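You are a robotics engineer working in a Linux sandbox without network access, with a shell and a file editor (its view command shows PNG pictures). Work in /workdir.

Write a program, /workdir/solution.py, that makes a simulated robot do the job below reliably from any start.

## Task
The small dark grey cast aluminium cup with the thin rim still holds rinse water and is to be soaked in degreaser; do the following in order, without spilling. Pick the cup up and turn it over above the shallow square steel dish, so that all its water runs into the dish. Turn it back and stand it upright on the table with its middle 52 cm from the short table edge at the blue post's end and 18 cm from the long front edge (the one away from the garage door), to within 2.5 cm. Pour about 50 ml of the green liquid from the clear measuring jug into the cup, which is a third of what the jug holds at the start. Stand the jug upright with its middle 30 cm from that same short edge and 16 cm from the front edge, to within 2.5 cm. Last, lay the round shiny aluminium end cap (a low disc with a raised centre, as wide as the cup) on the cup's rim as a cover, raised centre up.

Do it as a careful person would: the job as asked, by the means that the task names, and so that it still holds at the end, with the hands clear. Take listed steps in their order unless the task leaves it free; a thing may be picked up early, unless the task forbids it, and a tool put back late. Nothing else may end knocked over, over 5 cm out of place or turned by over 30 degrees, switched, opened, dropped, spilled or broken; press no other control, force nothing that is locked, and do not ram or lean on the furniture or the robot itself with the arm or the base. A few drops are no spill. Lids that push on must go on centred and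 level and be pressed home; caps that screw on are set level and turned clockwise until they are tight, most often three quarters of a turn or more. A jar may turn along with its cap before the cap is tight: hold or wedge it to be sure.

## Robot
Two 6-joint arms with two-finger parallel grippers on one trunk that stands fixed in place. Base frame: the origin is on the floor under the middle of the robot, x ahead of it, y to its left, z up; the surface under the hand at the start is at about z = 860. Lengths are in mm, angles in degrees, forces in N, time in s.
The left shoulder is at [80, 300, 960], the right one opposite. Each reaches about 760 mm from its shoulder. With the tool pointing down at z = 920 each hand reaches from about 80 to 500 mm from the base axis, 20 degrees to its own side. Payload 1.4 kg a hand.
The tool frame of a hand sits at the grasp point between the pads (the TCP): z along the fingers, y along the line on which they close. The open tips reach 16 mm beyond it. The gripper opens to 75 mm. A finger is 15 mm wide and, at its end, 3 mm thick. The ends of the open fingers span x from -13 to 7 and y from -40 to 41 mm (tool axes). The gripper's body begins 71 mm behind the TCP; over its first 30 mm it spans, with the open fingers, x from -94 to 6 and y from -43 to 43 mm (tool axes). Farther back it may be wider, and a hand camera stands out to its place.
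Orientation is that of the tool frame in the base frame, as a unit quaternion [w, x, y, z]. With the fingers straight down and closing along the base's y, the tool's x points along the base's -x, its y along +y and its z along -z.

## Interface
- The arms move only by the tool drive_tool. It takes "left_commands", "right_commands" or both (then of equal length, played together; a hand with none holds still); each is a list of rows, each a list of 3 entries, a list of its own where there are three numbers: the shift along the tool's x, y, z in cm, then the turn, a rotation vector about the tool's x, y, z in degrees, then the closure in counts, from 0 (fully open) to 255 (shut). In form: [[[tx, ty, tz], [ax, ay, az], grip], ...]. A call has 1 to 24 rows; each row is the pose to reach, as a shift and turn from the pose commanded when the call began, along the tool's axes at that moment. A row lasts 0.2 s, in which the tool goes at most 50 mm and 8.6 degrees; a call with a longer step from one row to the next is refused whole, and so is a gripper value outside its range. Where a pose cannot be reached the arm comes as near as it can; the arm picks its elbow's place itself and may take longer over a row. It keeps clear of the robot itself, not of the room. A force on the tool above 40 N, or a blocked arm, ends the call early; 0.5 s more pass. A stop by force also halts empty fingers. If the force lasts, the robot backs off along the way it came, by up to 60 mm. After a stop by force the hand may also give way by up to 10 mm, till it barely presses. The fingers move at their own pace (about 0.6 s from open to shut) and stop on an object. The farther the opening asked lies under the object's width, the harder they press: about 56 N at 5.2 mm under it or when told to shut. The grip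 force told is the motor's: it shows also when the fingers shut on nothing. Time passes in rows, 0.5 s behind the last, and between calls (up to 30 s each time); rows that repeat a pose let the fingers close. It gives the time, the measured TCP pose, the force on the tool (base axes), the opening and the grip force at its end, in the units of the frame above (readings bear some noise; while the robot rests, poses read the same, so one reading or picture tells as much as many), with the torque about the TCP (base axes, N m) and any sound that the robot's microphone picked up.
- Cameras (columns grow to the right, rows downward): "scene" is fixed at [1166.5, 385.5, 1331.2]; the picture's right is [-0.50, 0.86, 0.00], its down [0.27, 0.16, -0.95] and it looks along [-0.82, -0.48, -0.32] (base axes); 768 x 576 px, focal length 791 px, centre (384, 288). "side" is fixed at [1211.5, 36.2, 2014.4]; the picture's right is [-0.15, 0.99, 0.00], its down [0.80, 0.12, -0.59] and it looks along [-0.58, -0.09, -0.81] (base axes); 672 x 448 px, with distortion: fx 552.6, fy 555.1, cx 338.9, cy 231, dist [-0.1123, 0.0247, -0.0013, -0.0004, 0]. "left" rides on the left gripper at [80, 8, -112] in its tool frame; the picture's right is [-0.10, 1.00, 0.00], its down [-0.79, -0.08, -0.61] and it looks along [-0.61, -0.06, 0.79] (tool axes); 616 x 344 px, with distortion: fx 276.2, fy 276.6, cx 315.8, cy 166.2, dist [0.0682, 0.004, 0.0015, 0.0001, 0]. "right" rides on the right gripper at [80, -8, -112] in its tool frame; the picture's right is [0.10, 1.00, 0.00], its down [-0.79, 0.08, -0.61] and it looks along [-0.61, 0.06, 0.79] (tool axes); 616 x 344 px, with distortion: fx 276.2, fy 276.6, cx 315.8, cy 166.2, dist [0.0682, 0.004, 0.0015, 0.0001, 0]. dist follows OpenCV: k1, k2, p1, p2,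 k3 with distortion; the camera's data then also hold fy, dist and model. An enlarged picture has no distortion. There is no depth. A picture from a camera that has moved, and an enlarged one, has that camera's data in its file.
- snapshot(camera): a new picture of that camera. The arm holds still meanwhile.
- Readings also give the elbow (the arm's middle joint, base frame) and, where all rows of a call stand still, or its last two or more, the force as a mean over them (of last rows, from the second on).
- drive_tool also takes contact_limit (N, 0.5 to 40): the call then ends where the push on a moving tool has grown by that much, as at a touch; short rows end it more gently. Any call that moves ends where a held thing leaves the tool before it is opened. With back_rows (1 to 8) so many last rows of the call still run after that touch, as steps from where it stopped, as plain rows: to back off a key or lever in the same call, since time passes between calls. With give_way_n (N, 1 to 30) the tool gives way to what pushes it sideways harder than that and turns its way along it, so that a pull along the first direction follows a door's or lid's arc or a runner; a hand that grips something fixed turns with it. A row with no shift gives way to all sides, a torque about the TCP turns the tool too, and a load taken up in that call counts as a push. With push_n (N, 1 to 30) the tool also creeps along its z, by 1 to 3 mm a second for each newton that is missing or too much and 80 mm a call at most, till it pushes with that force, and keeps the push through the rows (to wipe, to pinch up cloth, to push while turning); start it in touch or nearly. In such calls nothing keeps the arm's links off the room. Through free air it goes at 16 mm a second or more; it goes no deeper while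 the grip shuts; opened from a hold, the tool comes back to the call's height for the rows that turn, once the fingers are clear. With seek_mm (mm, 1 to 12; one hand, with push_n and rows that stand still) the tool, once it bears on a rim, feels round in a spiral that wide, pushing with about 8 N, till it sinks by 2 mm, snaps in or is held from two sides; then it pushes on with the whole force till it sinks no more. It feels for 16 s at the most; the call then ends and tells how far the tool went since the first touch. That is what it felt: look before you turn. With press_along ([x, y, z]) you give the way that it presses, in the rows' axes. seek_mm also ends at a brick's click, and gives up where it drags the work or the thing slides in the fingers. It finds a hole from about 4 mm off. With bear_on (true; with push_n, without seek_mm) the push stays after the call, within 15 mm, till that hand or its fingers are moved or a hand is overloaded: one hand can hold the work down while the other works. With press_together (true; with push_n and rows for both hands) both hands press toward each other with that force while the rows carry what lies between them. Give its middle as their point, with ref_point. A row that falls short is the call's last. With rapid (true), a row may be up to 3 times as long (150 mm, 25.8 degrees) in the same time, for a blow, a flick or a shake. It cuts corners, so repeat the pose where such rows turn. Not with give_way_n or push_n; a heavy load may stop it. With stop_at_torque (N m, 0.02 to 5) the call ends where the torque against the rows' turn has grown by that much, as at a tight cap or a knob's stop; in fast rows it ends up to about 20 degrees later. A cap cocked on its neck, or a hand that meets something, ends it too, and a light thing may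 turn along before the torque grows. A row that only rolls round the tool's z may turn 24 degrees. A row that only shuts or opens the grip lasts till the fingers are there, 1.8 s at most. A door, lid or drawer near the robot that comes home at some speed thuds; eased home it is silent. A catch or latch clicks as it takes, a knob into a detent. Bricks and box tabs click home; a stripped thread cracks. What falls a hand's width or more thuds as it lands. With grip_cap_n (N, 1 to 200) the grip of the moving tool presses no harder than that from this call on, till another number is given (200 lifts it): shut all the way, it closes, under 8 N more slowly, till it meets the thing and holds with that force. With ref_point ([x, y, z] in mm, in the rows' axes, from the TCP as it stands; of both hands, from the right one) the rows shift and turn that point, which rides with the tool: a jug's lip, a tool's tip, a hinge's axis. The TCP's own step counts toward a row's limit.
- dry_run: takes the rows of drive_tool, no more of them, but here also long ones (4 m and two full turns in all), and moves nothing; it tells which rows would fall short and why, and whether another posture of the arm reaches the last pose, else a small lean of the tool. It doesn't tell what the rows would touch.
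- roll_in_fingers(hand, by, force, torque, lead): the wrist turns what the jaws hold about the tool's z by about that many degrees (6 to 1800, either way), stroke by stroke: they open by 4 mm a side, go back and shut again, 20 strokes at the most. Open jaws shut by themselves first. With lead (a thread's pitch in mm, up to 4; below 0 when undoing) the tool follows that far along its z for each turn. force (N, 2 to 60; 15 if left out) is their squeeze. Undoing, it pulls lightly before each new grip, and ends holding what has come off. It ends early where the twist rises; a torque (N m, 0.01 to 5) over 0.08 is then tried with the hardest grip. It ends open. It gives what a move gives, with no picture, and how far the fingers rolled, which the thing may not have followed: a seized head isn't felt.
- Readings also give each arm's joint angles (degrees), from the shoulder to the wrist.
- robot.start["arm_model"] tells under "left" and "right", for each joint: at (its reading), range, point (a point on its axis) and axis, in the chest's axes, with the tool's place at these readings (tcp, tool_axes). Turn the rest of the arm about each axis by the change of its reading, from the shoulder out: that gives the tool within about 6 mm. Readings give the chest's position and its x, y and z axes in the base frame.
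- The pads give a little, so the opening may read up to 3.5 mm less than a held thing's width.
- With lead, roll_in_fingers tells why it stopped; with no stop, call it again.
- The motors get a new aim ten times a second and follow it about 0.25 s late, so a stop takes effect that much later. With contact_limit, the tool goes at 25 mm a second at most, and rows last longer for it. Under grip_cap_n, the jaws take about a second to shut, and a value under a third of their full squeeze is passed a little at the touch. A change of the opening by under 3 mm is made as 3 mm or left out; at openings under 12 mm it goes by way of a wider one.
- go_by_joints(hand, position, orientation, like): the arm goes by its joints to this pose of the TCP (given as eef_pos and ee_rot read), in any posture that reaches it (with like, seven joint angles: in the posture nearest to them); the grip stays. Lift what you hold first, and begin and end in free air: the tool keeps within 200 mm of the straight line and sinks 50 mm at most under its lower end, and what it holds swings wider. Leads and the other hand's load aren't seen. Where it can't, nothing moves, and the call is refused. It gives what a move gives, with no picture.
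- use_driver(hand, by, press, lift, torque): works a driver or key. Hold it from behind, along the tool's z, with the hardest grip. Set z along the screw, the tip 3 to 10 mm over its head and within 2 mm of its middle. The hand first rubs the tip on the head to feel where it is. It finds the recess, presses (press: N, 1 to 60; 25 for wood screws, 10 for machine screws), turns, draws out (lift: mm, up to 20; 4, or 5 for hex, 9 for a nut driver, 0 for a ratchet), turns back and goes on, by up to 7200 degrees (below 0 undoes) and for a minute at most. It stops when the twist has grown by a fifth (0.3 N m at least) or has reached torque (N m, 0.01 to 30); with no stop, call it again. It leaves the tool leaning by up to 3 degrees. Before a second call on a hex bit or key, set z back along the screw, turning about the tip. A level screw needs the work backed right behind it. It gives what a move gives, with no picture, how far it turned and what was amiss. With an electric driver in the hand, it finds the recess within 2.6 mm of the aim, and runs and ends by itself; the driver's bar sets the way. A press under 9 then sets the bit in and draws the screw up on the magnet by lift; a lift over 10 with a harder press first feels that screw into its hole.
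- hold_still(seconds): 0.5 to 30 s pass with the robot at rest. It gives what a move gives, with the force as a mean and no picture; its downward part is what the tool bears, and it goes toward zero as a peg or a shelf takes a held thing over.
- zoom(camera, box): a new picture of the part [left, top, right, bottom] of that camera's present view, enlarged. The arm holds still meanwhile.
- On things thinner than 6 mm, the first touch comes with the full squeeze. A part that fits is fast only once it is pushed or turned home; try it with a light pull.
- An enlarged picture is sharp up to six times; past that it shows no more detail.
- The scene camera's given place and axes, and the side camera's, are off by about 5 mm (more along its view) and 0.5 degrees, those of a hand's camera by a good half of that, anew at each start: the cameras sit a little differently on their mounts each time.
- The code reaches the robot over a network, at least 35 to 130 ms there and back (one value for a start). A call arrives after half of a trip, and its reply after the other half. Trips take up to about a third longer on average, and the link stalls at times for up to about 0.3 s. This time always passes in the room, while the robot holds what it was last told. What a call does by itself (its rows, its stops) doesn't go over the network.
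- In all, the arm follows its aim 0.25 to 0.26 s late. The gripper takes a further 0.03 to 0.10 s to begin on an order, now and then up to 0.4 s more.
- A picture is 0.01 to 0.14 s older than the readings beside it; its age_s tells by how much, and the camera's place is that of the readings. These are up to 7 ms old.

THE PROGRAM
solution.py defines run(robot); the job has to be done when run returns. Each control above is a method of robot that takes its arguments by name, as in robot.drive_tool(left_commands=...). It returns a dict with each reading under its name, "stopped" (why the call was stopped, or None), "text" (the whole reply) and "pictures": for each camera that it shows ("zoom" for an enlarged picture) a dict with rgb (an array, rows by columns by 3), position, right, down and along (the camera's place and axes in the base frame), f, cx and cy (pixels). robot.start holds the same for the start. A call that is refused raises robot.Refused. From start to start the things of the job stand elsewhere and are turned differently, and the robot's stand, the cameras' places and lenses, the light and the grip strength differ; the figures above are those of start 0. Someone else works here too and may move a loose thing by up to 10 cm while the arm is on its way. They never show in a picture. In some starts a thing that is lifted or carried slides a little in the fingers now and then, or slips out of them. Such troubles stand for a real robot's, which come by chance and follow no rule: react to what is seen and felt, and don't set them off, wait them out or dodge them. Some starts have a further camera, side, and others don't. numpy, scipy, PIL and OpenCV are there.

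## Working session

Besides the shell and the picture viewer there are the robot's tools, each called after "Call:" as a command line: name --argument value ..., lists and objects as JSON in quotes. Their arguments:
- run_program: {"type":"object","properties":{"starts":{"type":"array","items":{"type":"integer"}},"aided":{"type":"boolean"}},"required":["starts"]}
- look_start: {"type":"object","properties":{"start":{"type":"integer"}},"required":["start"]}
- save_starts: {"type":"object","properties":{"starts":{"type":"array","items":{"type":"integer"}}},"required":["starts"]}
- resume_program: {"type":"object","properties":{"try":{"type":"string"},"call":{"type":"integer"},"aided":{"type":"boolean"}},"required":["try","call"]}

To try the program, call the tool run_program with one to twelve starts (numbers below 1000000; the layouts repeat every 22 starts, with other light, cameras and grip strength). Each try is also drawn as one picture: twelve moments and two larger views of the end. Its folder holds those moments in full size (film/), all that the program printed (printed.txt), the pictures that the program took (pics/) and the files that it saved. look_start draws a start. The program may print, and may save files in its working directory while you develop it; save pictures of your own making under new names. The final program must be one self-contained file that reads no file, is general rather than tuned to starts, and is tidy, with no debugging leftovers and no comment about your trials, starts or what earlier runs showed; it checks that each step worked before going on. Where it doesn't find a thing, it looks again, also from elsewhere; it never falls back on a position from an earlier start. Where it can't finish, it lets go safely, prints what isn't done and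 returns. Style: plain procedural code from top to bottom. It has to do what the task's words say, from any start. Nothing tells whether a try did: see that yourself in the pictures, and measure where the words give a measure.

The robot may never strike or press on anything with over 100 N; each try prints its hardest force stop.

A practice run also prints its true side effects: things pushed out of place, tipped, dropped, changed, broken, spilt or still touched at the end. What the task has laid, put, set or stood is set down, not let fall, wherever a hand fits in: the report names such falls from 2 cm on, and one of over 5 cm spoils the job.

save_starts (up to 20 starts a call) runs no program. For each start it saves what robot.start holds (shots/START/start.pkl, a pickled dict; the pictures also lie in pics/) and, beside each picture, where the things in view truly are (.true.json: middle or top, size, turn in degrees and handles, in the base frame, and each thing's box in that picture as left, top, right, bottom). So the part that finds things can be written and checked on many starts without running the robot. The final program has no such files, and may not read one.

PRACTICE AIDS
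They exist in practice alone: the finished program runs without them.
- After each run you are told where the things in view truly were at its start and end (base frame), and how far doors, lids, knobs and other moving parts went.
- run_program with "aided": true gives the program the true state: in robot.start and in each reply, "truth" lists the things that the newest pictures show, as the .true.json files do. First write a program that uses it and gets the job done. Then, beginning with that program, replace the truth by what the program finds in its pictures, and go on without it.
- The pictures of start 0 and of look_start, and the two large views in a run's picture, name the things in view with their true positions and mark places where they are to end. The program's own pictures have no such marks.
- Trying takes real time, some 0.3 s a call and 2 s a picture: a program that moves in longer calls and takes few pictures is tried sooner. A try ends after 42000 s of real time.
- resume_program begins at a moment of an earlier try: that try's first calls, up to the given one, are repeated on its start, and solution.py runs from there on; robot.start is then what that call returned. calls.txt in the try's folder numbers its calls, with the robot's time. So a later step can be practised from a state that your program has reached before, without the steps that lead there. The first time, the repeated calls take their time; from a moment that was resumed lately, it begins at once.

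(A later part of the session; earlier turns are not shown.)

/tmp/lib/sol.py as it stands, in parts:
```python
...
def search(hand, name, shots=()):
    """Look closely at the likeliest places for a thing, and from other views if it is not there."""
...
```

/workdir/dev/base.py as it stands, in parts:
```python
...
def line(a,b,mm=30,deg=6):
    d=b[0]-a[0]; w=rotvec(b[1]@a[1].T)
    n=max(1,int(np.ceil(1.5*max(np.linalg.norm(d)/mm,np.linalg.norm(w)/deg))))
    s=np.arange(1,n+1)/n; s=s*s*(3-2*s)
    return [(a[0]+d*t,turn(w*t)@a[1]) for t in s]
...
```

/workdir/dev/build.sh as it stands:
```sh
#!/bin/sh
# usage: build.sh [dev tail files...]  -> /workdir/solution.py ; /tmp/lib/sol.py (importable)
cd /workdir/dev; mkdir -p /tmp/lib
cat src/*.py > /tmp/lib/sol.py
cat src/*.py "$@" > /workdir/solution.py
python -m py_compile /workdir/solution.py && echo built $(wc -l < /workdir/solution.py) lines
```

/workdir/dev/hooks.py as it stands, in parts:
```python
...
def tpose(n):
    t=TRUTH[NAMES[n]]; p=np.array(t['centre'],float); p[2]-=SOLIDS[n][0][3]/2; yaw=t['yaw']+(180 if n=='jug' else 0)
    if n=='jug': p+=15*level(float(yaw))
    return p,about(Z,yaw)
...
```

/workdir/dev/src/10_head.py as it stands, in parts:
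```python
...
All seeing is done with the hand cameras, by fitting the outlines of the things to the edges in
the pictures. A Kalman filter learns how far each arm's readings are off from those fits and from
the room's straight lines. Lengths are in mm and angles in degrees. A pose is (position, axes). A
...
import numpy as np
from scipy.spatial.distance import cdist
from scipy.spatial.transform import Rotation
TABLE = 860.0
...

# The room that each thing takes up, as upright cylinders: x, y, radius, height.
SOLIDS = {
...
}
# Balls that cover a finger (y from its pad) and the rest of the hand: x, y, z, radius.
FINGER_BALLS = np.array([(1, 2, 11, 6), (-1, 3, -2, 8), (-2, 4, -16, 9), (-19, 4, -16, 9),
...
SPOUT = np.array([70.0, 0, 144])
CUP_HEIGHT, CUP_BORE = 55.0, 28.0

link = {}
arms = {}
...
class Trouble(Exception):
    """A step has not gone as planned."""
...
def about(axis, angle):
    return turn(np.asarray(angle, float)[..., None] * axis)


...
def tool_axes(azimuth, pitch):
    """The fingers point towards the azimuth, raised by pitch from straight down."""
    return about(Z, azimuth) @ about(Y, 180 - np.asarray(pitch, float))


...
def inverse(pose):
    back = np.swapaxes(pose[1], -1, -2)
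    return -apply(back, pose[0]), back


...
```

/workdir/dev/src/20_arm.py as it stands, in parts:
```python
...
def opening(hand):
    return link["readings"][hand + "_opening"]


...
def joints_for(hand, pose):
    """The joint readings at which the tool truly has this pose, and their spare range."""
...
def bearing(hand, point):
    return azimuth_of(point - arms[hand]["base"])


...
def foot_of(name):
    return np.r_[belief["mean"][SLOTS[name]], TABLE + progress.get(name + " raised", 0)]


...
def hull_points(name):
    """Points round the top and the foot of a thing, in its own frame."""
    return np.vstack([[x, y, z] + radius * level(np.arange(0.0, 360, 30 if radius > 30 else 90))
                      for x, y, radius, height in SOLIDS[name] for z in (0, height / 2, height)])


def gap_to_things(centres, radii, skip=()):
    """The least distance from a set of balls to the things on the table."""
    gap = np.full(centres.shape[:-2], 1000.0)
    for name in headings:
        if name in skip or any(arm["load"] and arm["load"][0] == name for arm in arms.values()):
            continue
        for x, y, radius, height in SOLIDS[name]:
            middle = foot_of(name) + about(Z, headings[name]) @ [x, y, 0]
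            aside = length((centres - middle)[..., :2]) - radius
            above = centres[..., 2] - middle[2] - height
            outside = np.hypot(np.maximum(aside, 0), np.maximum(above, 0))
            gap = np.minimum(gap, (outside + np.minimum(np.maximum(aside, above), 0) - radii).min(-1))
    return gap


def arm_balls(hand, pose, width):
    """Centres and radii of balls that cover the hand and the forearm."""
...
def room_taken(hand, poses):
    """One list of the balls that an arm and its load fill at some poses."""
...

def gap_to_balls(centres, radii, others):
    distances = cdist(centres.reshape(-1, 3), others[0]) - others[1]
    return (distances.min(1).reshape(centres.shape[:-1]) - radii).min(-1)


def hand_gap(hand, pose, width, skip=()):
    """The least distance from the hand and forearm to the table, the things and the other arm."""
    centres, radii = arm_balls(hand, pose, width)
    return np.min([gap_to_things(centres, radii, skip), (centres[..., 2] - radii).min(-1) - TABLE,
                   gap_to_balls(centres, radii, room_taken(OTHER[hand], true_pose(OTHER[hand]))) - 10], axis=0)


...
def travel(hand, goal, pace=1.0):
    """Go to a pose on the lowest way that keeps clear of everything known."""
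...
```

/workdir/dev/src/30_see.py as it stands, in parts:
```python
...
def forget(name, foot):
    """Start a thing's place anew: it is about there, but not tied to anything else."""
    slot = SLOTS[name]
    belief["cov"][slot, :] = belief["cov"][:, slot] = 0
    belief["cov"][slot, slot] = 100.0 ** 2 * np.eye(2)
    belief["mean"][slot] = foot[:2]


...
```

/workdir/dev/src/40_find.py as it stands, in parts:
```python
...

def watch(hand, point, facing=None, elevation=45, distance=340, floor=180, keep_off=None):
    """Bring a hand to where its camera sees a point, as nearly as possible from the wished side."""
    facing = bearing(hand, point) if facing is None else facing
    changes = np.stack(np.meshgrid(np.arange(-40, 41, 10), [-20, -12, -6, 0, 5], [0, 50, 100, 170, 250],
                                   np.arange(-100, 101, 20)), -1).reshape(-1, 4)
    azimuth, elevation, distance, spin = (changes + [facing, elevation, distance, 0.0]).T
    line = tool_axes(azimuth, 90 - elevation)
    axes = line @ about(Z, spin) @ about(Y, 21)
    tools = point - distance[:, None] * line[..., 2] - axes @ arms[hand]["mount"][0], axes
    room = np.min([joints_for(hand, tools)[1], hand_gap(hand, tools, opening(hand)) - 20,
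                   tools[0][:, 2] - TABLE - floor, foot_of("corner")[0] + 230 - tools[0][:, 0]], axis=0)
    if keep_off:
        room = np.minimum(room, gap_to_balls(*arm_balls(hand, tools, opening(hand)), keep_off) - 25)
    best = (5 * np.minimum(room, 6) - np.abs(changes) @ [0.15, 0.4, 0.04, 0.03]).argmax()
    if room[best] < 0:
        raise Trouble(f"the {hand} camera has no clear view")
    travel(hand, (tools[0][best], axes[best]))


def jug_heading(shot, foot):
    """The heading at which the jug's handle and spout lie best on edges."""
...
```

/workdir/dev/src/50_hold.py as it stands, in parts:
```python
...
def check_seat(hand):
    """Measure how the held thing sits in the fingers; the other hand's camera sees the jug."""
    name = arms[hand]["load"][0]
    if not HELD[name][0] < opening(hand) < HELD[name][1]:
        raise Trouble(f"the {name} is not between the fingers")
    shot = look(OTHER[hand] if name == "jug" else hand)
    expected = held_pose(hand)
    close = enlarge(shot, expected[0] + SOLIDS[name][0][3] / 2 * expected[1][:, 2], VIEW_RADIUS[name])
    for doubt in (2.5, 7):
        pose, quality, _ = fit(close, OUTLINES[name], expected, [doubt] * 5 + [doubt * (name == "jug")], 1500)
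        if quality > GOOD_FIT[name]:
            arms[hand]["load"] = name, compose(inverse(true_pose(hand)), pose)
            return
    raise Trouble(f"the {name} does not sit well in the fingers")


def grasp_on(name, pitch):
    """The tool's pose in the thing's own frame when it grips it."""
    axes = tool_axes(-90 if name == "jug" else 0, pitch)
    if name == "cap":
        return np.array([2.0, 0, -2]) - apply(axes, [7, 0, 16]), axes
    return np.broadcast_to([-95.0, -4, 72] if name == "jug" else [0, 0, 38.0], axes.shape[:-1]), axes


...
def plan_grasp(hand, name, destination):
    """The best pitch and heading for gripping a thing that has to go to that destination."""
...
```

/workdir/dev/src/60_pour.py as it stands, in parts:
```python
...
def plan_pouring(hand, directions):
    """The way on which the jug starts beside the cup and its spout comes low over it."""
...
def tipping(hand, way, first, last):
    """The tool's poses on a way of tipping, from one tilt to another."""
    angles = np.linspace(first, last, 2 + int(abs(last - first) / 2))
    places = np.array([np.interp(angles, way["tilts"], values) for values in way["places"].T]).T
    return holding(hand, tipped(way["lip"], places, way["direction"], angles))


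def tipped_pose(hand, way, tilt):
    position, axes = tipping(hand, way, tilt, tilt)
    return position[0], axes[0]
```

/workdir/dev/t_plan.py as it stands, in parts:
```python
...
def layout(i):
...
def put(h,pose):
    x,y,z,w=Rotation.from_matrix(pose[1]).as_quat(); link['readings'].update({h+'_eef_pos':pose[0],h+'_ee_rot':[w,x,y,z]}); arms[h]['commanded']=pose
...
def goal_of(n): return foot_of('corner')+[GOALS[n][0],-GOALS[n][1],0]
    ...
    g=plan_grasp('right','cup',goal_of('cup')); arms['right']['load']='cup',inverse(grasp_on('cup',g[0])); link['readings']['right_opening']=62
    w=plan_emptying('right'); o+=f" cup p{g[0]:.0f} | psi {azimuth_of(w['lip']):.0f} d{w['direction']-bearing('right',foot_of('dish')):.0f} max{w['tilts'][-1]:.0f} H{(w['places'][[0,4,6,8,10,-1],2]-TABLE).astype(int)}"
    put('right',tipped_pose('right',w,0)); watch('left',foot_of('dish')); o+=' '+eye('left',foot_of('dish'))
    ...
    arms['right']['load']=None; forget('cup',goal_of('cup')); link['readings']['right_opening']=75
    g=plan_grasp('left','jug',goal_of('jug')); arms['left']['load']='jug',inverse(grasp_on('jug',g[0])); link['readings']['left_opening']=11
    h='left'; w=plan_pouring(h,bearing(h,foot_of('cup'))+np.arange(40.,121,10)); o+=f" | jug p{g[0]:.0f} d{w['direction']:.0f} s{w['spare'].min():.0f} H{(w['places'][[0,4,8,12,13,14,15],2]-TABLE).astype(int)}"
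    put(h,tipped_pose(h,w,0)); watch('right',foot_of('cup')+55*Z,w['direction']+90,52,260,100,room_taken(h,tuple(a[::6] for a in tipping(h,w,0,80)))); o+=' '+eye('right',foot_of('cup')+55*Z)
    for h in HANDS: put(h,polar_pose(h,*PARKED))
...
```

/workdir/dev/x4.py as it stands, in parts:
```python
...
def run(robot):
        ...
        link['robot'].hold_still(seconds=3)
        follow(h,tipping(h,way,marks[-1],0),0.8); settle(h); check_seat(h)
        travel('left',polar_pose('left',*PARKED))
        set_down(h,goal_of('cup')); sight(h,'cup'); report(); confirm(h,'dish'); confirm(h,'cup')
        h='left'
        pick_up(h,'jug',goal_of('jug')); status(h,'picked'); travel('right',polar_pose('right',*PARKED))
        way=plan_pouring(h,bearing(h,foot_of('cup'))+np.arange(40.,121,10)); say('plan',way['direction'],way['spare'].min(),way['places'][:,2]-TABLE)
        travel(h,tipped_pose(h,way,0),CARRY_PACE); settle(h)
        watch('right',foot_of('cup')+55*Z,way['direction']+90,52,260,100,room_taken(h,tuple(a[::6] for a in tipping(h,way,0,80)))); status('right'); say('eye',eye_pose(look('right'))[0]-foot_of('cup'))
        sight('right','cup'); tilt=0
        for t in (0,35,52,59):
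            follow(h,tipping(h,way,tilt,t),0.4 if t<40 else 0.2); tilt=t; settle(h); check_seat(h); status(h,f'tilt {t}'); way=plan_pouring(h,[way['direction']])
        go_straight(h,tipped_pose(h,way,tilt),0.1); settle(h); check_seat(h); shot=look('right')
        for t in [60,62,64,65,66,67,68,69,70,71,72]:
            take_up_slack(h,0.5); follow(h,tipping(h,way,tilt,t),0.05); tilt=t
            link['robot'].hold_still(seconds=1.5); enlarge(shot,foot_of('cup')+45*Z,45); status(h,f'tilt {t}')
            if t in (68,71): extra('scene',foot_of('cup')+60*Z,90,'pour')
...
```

```bash
cd /workdir/dev; python - <<'E'
def sub(f,a,b,n=1):
    s=open(f).read(); assert s.count(a)==n,(f,a,s.count(a)); open(f,'w').write(s.replace(a,b))
f='src/10_head.py'
s=open(f).read(); a=s.index('# The room that each thing'); b=s.index('# Balls that cover')
s=s[:a]+'''# The room that each thing takes up, as upright cylinders: x, y, radius, bottom, top.
SOLIDS = {
    "cup": [(0, 0, 31, 0, 55)],
    "cap": [(0, 0, 31, 0, 16)],
    "dish": [(0, 0, 62, 0, 12)] + [(x, y, 24, 0, 12) for x in (-38, 38) for y in (-38, 38)],
    "jug": [(0, 0, 53, 0, 40), (0, 0, 57, 55, 95), (0, 0, 60, 110, 145), (55, 0, 17, 135, 145),
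            (-72, 0, 13, 125, 140), (-92, 0, 12, 30, 140)],
}
HEIGHT = {"cup": 55.0, "cap": 15.0, "dish": 12.0, "jug": 145.0}
'''+s[b:]
s=s.replace('CUP_HEIGHT, CUP_BORE = 55.0, 28.0','CUP_BORE = 28.0')
open(f,'w').write(s)
f='src/20_arm.py'
sub(f,'for x, y, radius, height in SOLIDS[name] for z in (0, height / 2, height)])','for x, y, radius, bottom, top in SOLIDS[name] for z in np.linspace(bottom, top, 3)])')
sub(f,'for x, y, radius, height in SOLIDS[name]:','for x, y, radius, _, height in SOLIDS[name]:')
sub(f,'"""Points round the top and the foot of a thing, in its own frame."""','"""Points all round a thing, in its own frame."""')
sub('src/40_find.py','SOLIDS[name][0][3]','HEIGHT[name]'); sub('src/50_hold.py','SOLIDS[name][0][3]','HEIGHT[name]'); sub('src/60_pour.py','CUP_HEIGHT','HEIGHT["cup"]')
sub('hooks.py','SOLIDS[n][0][3]','HEIGHT[n]',2)
E
./build.sh hooks.py x4.py; cat > t_watch.py <<'E'
from t_plan import *
for i in (0,4,6,16,17):
    layout(i); forget('cup',goal_of('cup')); h='left'
    g=plan_grasp('left','jug',goal_of('jug')); arms['left']['load']='jug',inverse(grasp_on('jug',g[0])); link['readings']['left_opening']=11
    w=plan_pouring(h,bearing(h,foot_of('cup'))+np.arange(40.,121,10)); print(i,w['direction'],(w['places'][:,2]-TABLE).astype(int))
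    put(h,tipped_pose(h,w,0)); off=room_taken(h,tuple(a[::6] for a in tipping(h,w,0,80))); point=foot_of('cup')+55*Z; hand='right'
    C=np.stack(np.meshgrid(np.arange(60,141,20),[35,40,45,50,55],[200,250,300,350,400],np.arange(-100,101,20),[10,21],[-30,-15,0,15,30],indexing='ij'),-1); sh=C.shape[:-1]; C=C.reshape(-1,6).astype(float)
    az,el,d,spin,below,side=C.T; line=tool_axes(az,90-el); axes=line@about(Z,spin)@about(X,side)@about(Y,below)
    tools=point-d[:,None]*line[...,2]-axes@arms[hand]['mount'][0],axes
    R=np.array([joints_for(hand,tools)[1],hand_gap(hand,tools,75)-20,foot_of('corner')[0]+230-tools[0][:,0],gap_to_balls(*arm_balls(hand,tools,75),off)-25])
    for nm,r in (('all',R.min(0)),('no x',R[[0,1,3]].min(0))):
        ok=(r>3).reshape(sh); print(' ',nm,[ (int(C.reshape(sh+(6,))[a,0,0,0,0,0,0]),[ (int(200+50*ok[a,e].any((1,2,3)).argmax()) if ok[a,e].any() else 0) for e in range(5)]) for a in range(sh[0])])
    k=np.where((R.min(0)>3)&(el>=45)&(az>=80))[0]; k=k[np.argsort(d[k]-az[k])][:4]; print(np.c_[C[k],tools[0][k]-[0,0,TABLE],R[:,k].T].round())
E
python t_watch.py
```

```text
built 1286 lines
0 25.5520620111756 [157 154 151 148 142 136 130 121 112 103  94  82  76  73  73  73  73  70]Traceback (most recent call last):
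  File "/workdir/dev/t_watch.py", line 10, in <module>
    R=np.array([joints_for(hand,tools)[1],hand_gap(hand,tools,75)-20,foot_of('corner')[0]+230-tools[0][:,0],gap_to_balls(*arm_balls(hand,tools,75),off)-25])
                                                                                                            ~~~~~~~~~~~~^^^^^^^^^^^^^^^^^^^^^^^^^^^^^^^
  File "/tmp/lib/sol.py", line 401, in gap_to_balls
    distances = cdist(centres.reshape(-1, 3), others[0]) - others[1]
                ~~~~~^^^^^^^^^^^^^^^^^^^^^^^^^^^^^^^^^^^
    return cdist_fn(XA, XB, out=out, **kwargs)
numpy._core._exceptions._ArrayMemoryError: Unable to allocate 4.04 GiB for an array with shape (440000, 1232) and data type float64
```

```bash
cd /workdir/dev; cat > ed.py <<'E'
def sub(f,a,b,n=1):
    f=f if '.' in f else __import__('glob').glob(f'/workdir/dev/src/{f}*')[0]
    s=open(f).read(); assert s.count(a)==n,(f,a,s.count(a)); open(f,'w').write(s.replace(a,b))
def func(f,name,new):
    """replace a top-level function (or delete it with '')"""
    import re
    f=f if '.' in f else __import__('glob').glob(f'/workdir/dev/src/{f}*')[0]
    s=open(f).read(); a=s.index(f'def {name}('); m=re.search(r'\n\n\n(?=\S)',s[a:]); b=a+m.end() if m else len(s)
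    new=new.strip('\n'); open(f,'w').write(s[:a]+(new+('\n\n\n' if m else '\n') if new else '')+s[b:])
E
python - <<'E'
from ed import *
func('20','gap_to_balls','''
def gap_to_balls(centres, radii, others):
    gaps = [KDTree(others[0][others[1] == radius]).query(centres)[0] - radius for radius in set(others[1])]
    return (np.min(gaps, axis=0) - radii).min(-1)
''')
sub('10','from scipy.spatial.distance import cdist','from scipy.spatial import KDTree')
E
./build.sh hooks.py x4.py; python t_watch.py
```

```text
built 1286 lines
0 25.5520620111756 [157 154 151 148 142 136 130 121 112 103  94  82  76  73  73  73  73  70]
  all [(60, [250, 300, 300, 300, 250]), (80, [300, 300, 350, 350, 350]), (100, [300, 300, 350, 350, 0]), (120, [0, 0, 0, 0, 0]), (140, [0, 0, 0, 0, 0])]
  no x [(60, [250, 300, 300, 300, 250]), (80, [300, 300, 350, 350, 350]), (100, [300, 300, 350, 350, 0]), (120, [0, 0, 0, 0, 0]), (140, [0, 0, 0, 0, 0])]
[[ 100.   50.  350.  -40.   21.   30.  610. -144.  273.   10.   64.   10.   25.]
 [ 100.   45.  350.  -40.   10.   30.  593. -160.  280.   14.   61.   27.   50.]
 [ 100.   45.  350.  -40.   21.   30.  613. -163.  263.   20.   61.    7.   38.]
 [ 100.   45.  350.  -60.   21.   30.  590. -164.  266.    6.   52.   30.   39.]]
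4 31.45242496183763 [157 154 151 148 142 136 130 121 112 103  94  82  76  73  73  73  73  70]
  all [(60, [250, 300, 300, 300, 300]), (80, [300, 300, 350, 350, 350]), (100, [300, 300, 300, 350, 350]), (120, [0, 0, 0, 0, 0]), (140, [0, 0, 0, 0, 0])]
  no x [(60, [250, 300, 300, 300, 300]), (80, [200, 200, 200, 350, 350]), (100, [300, 300, 300, 350, 350]), (120, [300, 300, 300, 0, 0]), (140, [0, 0, 0, 0, 0])]
[[100.  45. 300. -20.  10.  30. 564. -25. 240.  21.  31.   6.   6.]
 [100.  45. 350. -40.  10.  15. 521. -71. 259.  13.  38.  49.  27.]
 [100.  45. 350. -60.  21.  30. 539. -64. 266.  19.  46.  31.  29.]
 [100.  45. 350. -80.  21.  30. 517. -71. 263.   3.  36.  53.  30.]]
6 35.946458529884154 [157 154 151 148 142 136 130 121 112 103  94  82  76  73  73  73  73  70]
  all [(60, [300, 300, 300, 400, 0]), (80, [350, 350, 350, 400, 400]), (100, [350, 350, 350, 0, 0]), (120, [0, 0, 0, 0, 0]), (140, [0, 0, 0, 0, 0])]
  no x [(60, [300, 300, 300, 400, 0]), (80, [350, 350, 350, 400, 400]), (100, [350, 350, 350, 0, 0]), (120, [0, 0, 0, 0, 0]), (140, [0, 0, 0, 0, 0])]
[[100.  45. 350. -60.  21.  30. 639. -64. 266.  17.  42.  31.  20.]
 [100.  45. 350. -60.  10.  30. 616. -68. 278.  10.  43.  54.  31.]
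 [ 80.  45. 350. -40.  10.  30. 604. -61. 280.  28.  44.  66.   6.]
 [ 80.  45. 400. -80.  10.  30. 544. -99. 304.  12.  54. 126.  42.]]
16 43.808046369268084 [157 154 151 148 142 136 130 121 112 103  94  82  76  73  73  73  73  70]
  all [(60, [350, 400, 400, 0, 0]), (80, [400, 400, 400, 400, 0]), (100, [350, 0, 0, 0, 0]), (120, [0, 0, 0, 0, 0]), (140, [0, 0, 0, 0, 0])]
  no x [(60, [350, 400, 400, 0, 0]), (80, [400, 400, 400, 400, 0]), (100, [350, 0, 0, 0, 0]), (120, [0, 0, 0, 0, 0]), (140, [0, 0, 0, 0, 0])]
[[  80.   45.  400.  -80.   10.   30.  595. -149.  304.    6.   37.  125.   22.]
 [  80.   45.  400.  -60.   10.   30.  620. -144.  313.   25.   41.  100.   23.]
 [  80.   45.  400.  -60.   21.   15.  625. -158.  274.   12.   33.   95.    3.]
 [  80.   45.  400.  -60.   21.   30.  643. -149.  301.   27.   41.   77.    8.]]
17 27.991858341217508 [157 154 151 148 142 136 130 121 112 103  94  82  76  73  73  73  73  70]
  all [(60, [300, 300, 300, 400, 400]), (80, [350, 350, 350, 350, 400]), (100, [300, 300, 350, 350, 0]), (120, [0, 0, 0, 0, 0]), (140, [0, 0, 0, 0, 0])]
  no x [(60, [300, 300, 300, 400, 400]), (80, [350, 350, 350, 350, 400]), (100, [300, 300, 350, 350, 0]), (120, [0, 0, 0, 0, 0]), (140, [0, 0, 0, 0, 0])]
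[[ 100.   45.  350.  -60.   21.   30.  639. -164.  266.    6.   49.   31.   35.]
 [ 100.   50.  350.  -60.   21.   30.  636. -145.  275.    4.   52.   34.   26.]
 [  80.   45.  350.  -80.   10.   30.  550. -164.  268.    4.   26.  120.   12.]
 [  80.   45.  350.  -60.   10.   15.  559. -168.  252.    8.   16.  111.    4.]]
```

```bash
cd /workdir/dev; python - <<'E'
from ed import *
func('40','watch','''
def watch(hand, point, facing=None, elevation=45, distance=340, floor=180, keep_off=None):
    """Bring a hand to where its camera sees a point, as nearly as possible from the wished side."""
    facing = bearing(hand, point) if facing is None else facing
    choices = (range(-40, 41, 10), (-18, -11, -5, 0, 5), (0, 50, 100, 170, 250), range(-80, 81, 20), (-28, 0, 28))
    changes = np.stack(np.meshgrid(*choices), -1).reshape(-1, 5)
    azimuth, elevation, distance, spin, aside = (changes + [facing, elevation, distance, 0.0, 0]).T
    line = tool_axes(azimuth, 90 - elevation)
    axes = line @ about(Z, spin) @ about(X, aside) @ about(Y, 19)
    tools = point - distance[:, None] * line[..., 2] - axes @ arms[hand]["mount"][0], axes
    room = np.min([joints_for(hand, tools)[1], hand_gap(hand, tools, opening(hand)) - 20,
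                   tools[0][:, 2] - TABLE - floor, foot_of("corner")[0] + 240 - tools[0][:, 0]], axis=0)
    if keep_off:
        room = np.minimum(room, gap_to_balls(*arm_balls(hand, tools, opening(hand)), keep_off) - 25)
    cost = np.abs(changes) @ [0.2, 0, 0.04, 0.03, 0.15] + 0.06 * changes[:, 1] ** 2
    best = (8 * np.minimum(room, 6) - cost).argmax()
    if room[best] < 0:
        raise Trouble(f"the {hand} camera has no clear view")
    travel(hand, (tools[0][best], axes[best]))
''')
sub('t_plan.py',"w['direction']+90,52,260,100","w['direction']+70,48,300,100")
sub('x4.py',"way['direction']+90,52,260,100","way['direction']+70,48,300,100")
E
./build.sh hooks.py x4.py; python t_plan.py 0 1 4 6 12 13 16 17
```

```text
built 1287 lines
0 cup p52 | psi -30 d-95 max130 H[83 71 53 35 47 89] az-52 el45 d510 | jug p66 d26 s25 H[157 142 112  76  73  73  73] az96 el48 d350| cap p45 s0 4.9
1 cup p52 | psi -30 d-95 max130 H[83 71 53 35 35 83] az-48 el40 d510 | jug p66 d34 s25 H[166 142 112  76  73  73  73] az104 el48 d350| cap p45 s0 4.9
4 cup p52 | psi -30 d-95 max130 H[83 71 53 35 41 89] az-52 el45 d510 | jug p66 d31 s24 H[157 142 112  76  73  73  73] az91 el43 d350| cap p45 s0 5.0
6 cup p52 | psi -30 d-85 max130 H[83 71 53 35 35 83] az-45 el40 d510 | jug p66 d36 s25 H[157 142 112  76  73  73  73] az96 el43 d350| cap p51 s-5 4.9
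12 cup p52 | psi -40 d-85 max120 H[83 71 53 35 41 77] az-41 el45 d510 | jug p66 d36 s25 H[157 142 112  76  73  73  73] az96 el43 d350| cap p51 s0 5.1
13 cup p52 | psi -30 d-95 max130 H[83 71 53 35 47 89] az-48 el40 d510 | jug p66 d34 s25 H[157 142 112  76  73  73  73] az104 el48 d350| cap p45 s0 5.4
16 cup p55 | psi -30 d-85 max130 H[83 71 53 35 35 83] az-49 el40 d510 | jug p66 d44 s25 H[157 142 112  76  73  73  73] az74 el43 d400| cap p54 s-10 5.4
17 cup p52 | psi -30 d-95 max130 H[83 71 53 35 35 83] az-55 el40 d510 | jug p66 d28 s26 H[157 142 112  76  73  73  73] az88 el43 d350| cap p45 s0 5.4
```

Call:
run_program --starts '[0,6,3]' --aided true

```text
start 0: the program ran to its end; ended at 28 s after 21 calls; force stops 0; side effects: none; picture: runs/012_start0/film.png
truly, at the start (base frame, mm): cast filter bowl middle [614.0, -58.0, 888.0], turned 128.0 degrees; square weighing dish middle [522.0, -298.0, 866.0], turned -68.0 degrees; table front strip top [525.0, -320.0, 860.0], turned -90.0 degrees; measuring jug middle [578.0, 94.0, 932.0], turned -90.0 degrees; round bearing end cap middle [640.0, -150.0, 868.0], turned -90.0 degrees; steel spur gear middle [725.0, -455.0, 874.0], turned -90.0 degrees; set-screw shaft collar middle [700.0, -530.0, 867.0], turned -90.0 degrees; dark v-belt sheave middle [804.0, 252.0, 872.0], turned -90.0 degrees; split coupling cover middle [810.0, 376.0, 892.0], turned -90.0 degrees; scrubbing brush middle [815.0, -465.0, 877.0], turned -8.0 degrees
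truly, at the end (base frame, mm): cast filter bowl middle [614.0, -58.0, 888.0], turned 128.0 degrees; square weighing dish middle [522.0, -298.0, 866.0], turned -68.0 degrees; table front strip top [525.0, -320.0, 860.0], turned -90.0 degrees; measuring jug middle [578.0, 94.0, 932.0], turned -90.0 degrees; round bearing end cap middle [640.0, -150.0, 868.0], turned -90.0 degrees; bearing inner ring middle [821.0, 113.0, 892.0], turned to 0.0 degrees (shut 0.0, open 360.0); dark v-belt sheave middle [804.0, 252.0, 872.0], turned -90.0 degrees; black pillow block bearing middle [823.0, 113.0, 893.0], turned -90.0 degrees
truly, parts that move: bearing inner ring turns from 0 (shut) to 360 (open) degrees: 0 at the start, 0 to 0 on the way, 0 at the end
the left arm has no clear way

start 6: the program ran to its end; ended at 111 s after 88 calls; force stops 0; side effects: filter bowl tipped; filter bowl is still touched; picture: runs/012_start6/film.png
truly, at the start (base frame, mm): cast filter bowl middle [577.0, -20.0, 888.0], turned 37.0 degrees; square weighing dish middle [542.0, -175.0, 866.0], turned 97.0 degrees; table front strip top [575.0, -220.0, 860.0], turned -90.0 degrees; measuring jug middle [680.0, 357.0, 932.0], turned -90.0 degrees; round bearing end cap middle [690.0, -50.0, 868.0], turned -90.0 degrees; set-screw shaft collar middle [750.0, -430.0, 867.0], turned -90.0 degrees; steel spur gear middle [775.0, -355.0, 874.0], turned -90.0 degrees; tin with rust-guard oil middle [765.0, -545.0, 882.0], turned -90.0 degrees
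truly, at the end (base frame, mm): cast filter bowl middle [537.0, -155.0, 931.0], turned 31.0 degrees; square weighing dish middle [542.0, -175.0, 866.0], turned 97.0 degrees; table front strip top [575.0, -220.0, 860.0], turned -90.0 degrees; measuring jug middle [680.0, 357.0, 932.0], turned -90.0 degrees; round bearing end cap middle [690.0, -50.0, 868.0], turned -90.0 degrees; steel spur gear middle [775.0, -355.0, 874.0], turned -90.0 degrees; set-screw shaft collar middle [750.0, -430.0, 867.0], turned -90.0 degrees; scrubbing brush middle [865.0, -365.0, 877.0], turned -8.0 degrees; push-type grease gun middle [872.0, -455.0, 879.0], turned 2.0 degrees; tin with rust-guard oil middle [765.0, -545.0, 882.0], turned -90.0 degrees
truly, parts that move: bearing inner ring turns from 0 (shut) to 360 (open) degrees: 0 at the start, 0 to 0 on the way, 0 at the end
the right arm cannot reach that far

start 3: the program ran to its end; ended at 311 s after 231 calls; force stops 0; side effects: spilled 8 ml or g; measuring jug is still touched; something was spilt; picture: runs/012_start3/film.png
truly, at the start (base frame, mm): cast filter bowl middle [558.0, 13.0, 888.0], turned -92.0 degrees; square weighing dish middle [458.0, -187.0, 866.0], turned -40.0 degrees; table front strip top [475.0, -270.0, 860.0], turned -90.0 degrees; measuring jug middle [488.0, 287.0, 932.0], turned -90.0 degrees; round bearing end cap middle [590.0, -100.0, 868.0], turned -90.0 degrees; steel spur gear middle [675.0, -405.0, 874.0], turned -90.0 degrees; set-screw shaft collar middle [650.0, -480.0, 867.0], turned -90.0 degrees; dark v-belt sheave middle [754.0, 302.0, 872.0], turned -90.0 degrees
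truly, at the end (base frame, mm): cast filter bowl middle [522.0, -5.0, 888.0], turned -94.0 degrees; square weighing dish middle [458.0, -187.0, 866.0], turned -40.0 degrees; table front strip top [475.0, -270.0, 860.0], turned -90.0 degrees; measuring jug middle [404.0, -73.0, 947.0], turned -159.0 degrees; round bearing end cap middle [590.0, -100.0, 868.0], turned -90.0 degrees; steel spur gear middle [675.0, -405.0, 874.0], turned -90.0 degrees; set-screw shaft collar middle [650.0, -480.0, 867.0], turned -90.0 degrees
truly, parts that move: bearing inner ring turns from 0 (shut) to 360 (open) degrees: 0 at the start, 0 to 0 on the way, 0 at the end; short puller jaw turns from -4 (shut) to 45 (open) degrees: -0 at the start, -0 to -0 on the way, -0 at the end; long puller jaw turns from -4 (shut) to 45 (open) degrees: -0 at the start, -0 to -0 on the way, -0 at the end
the right arm has no clear way
```

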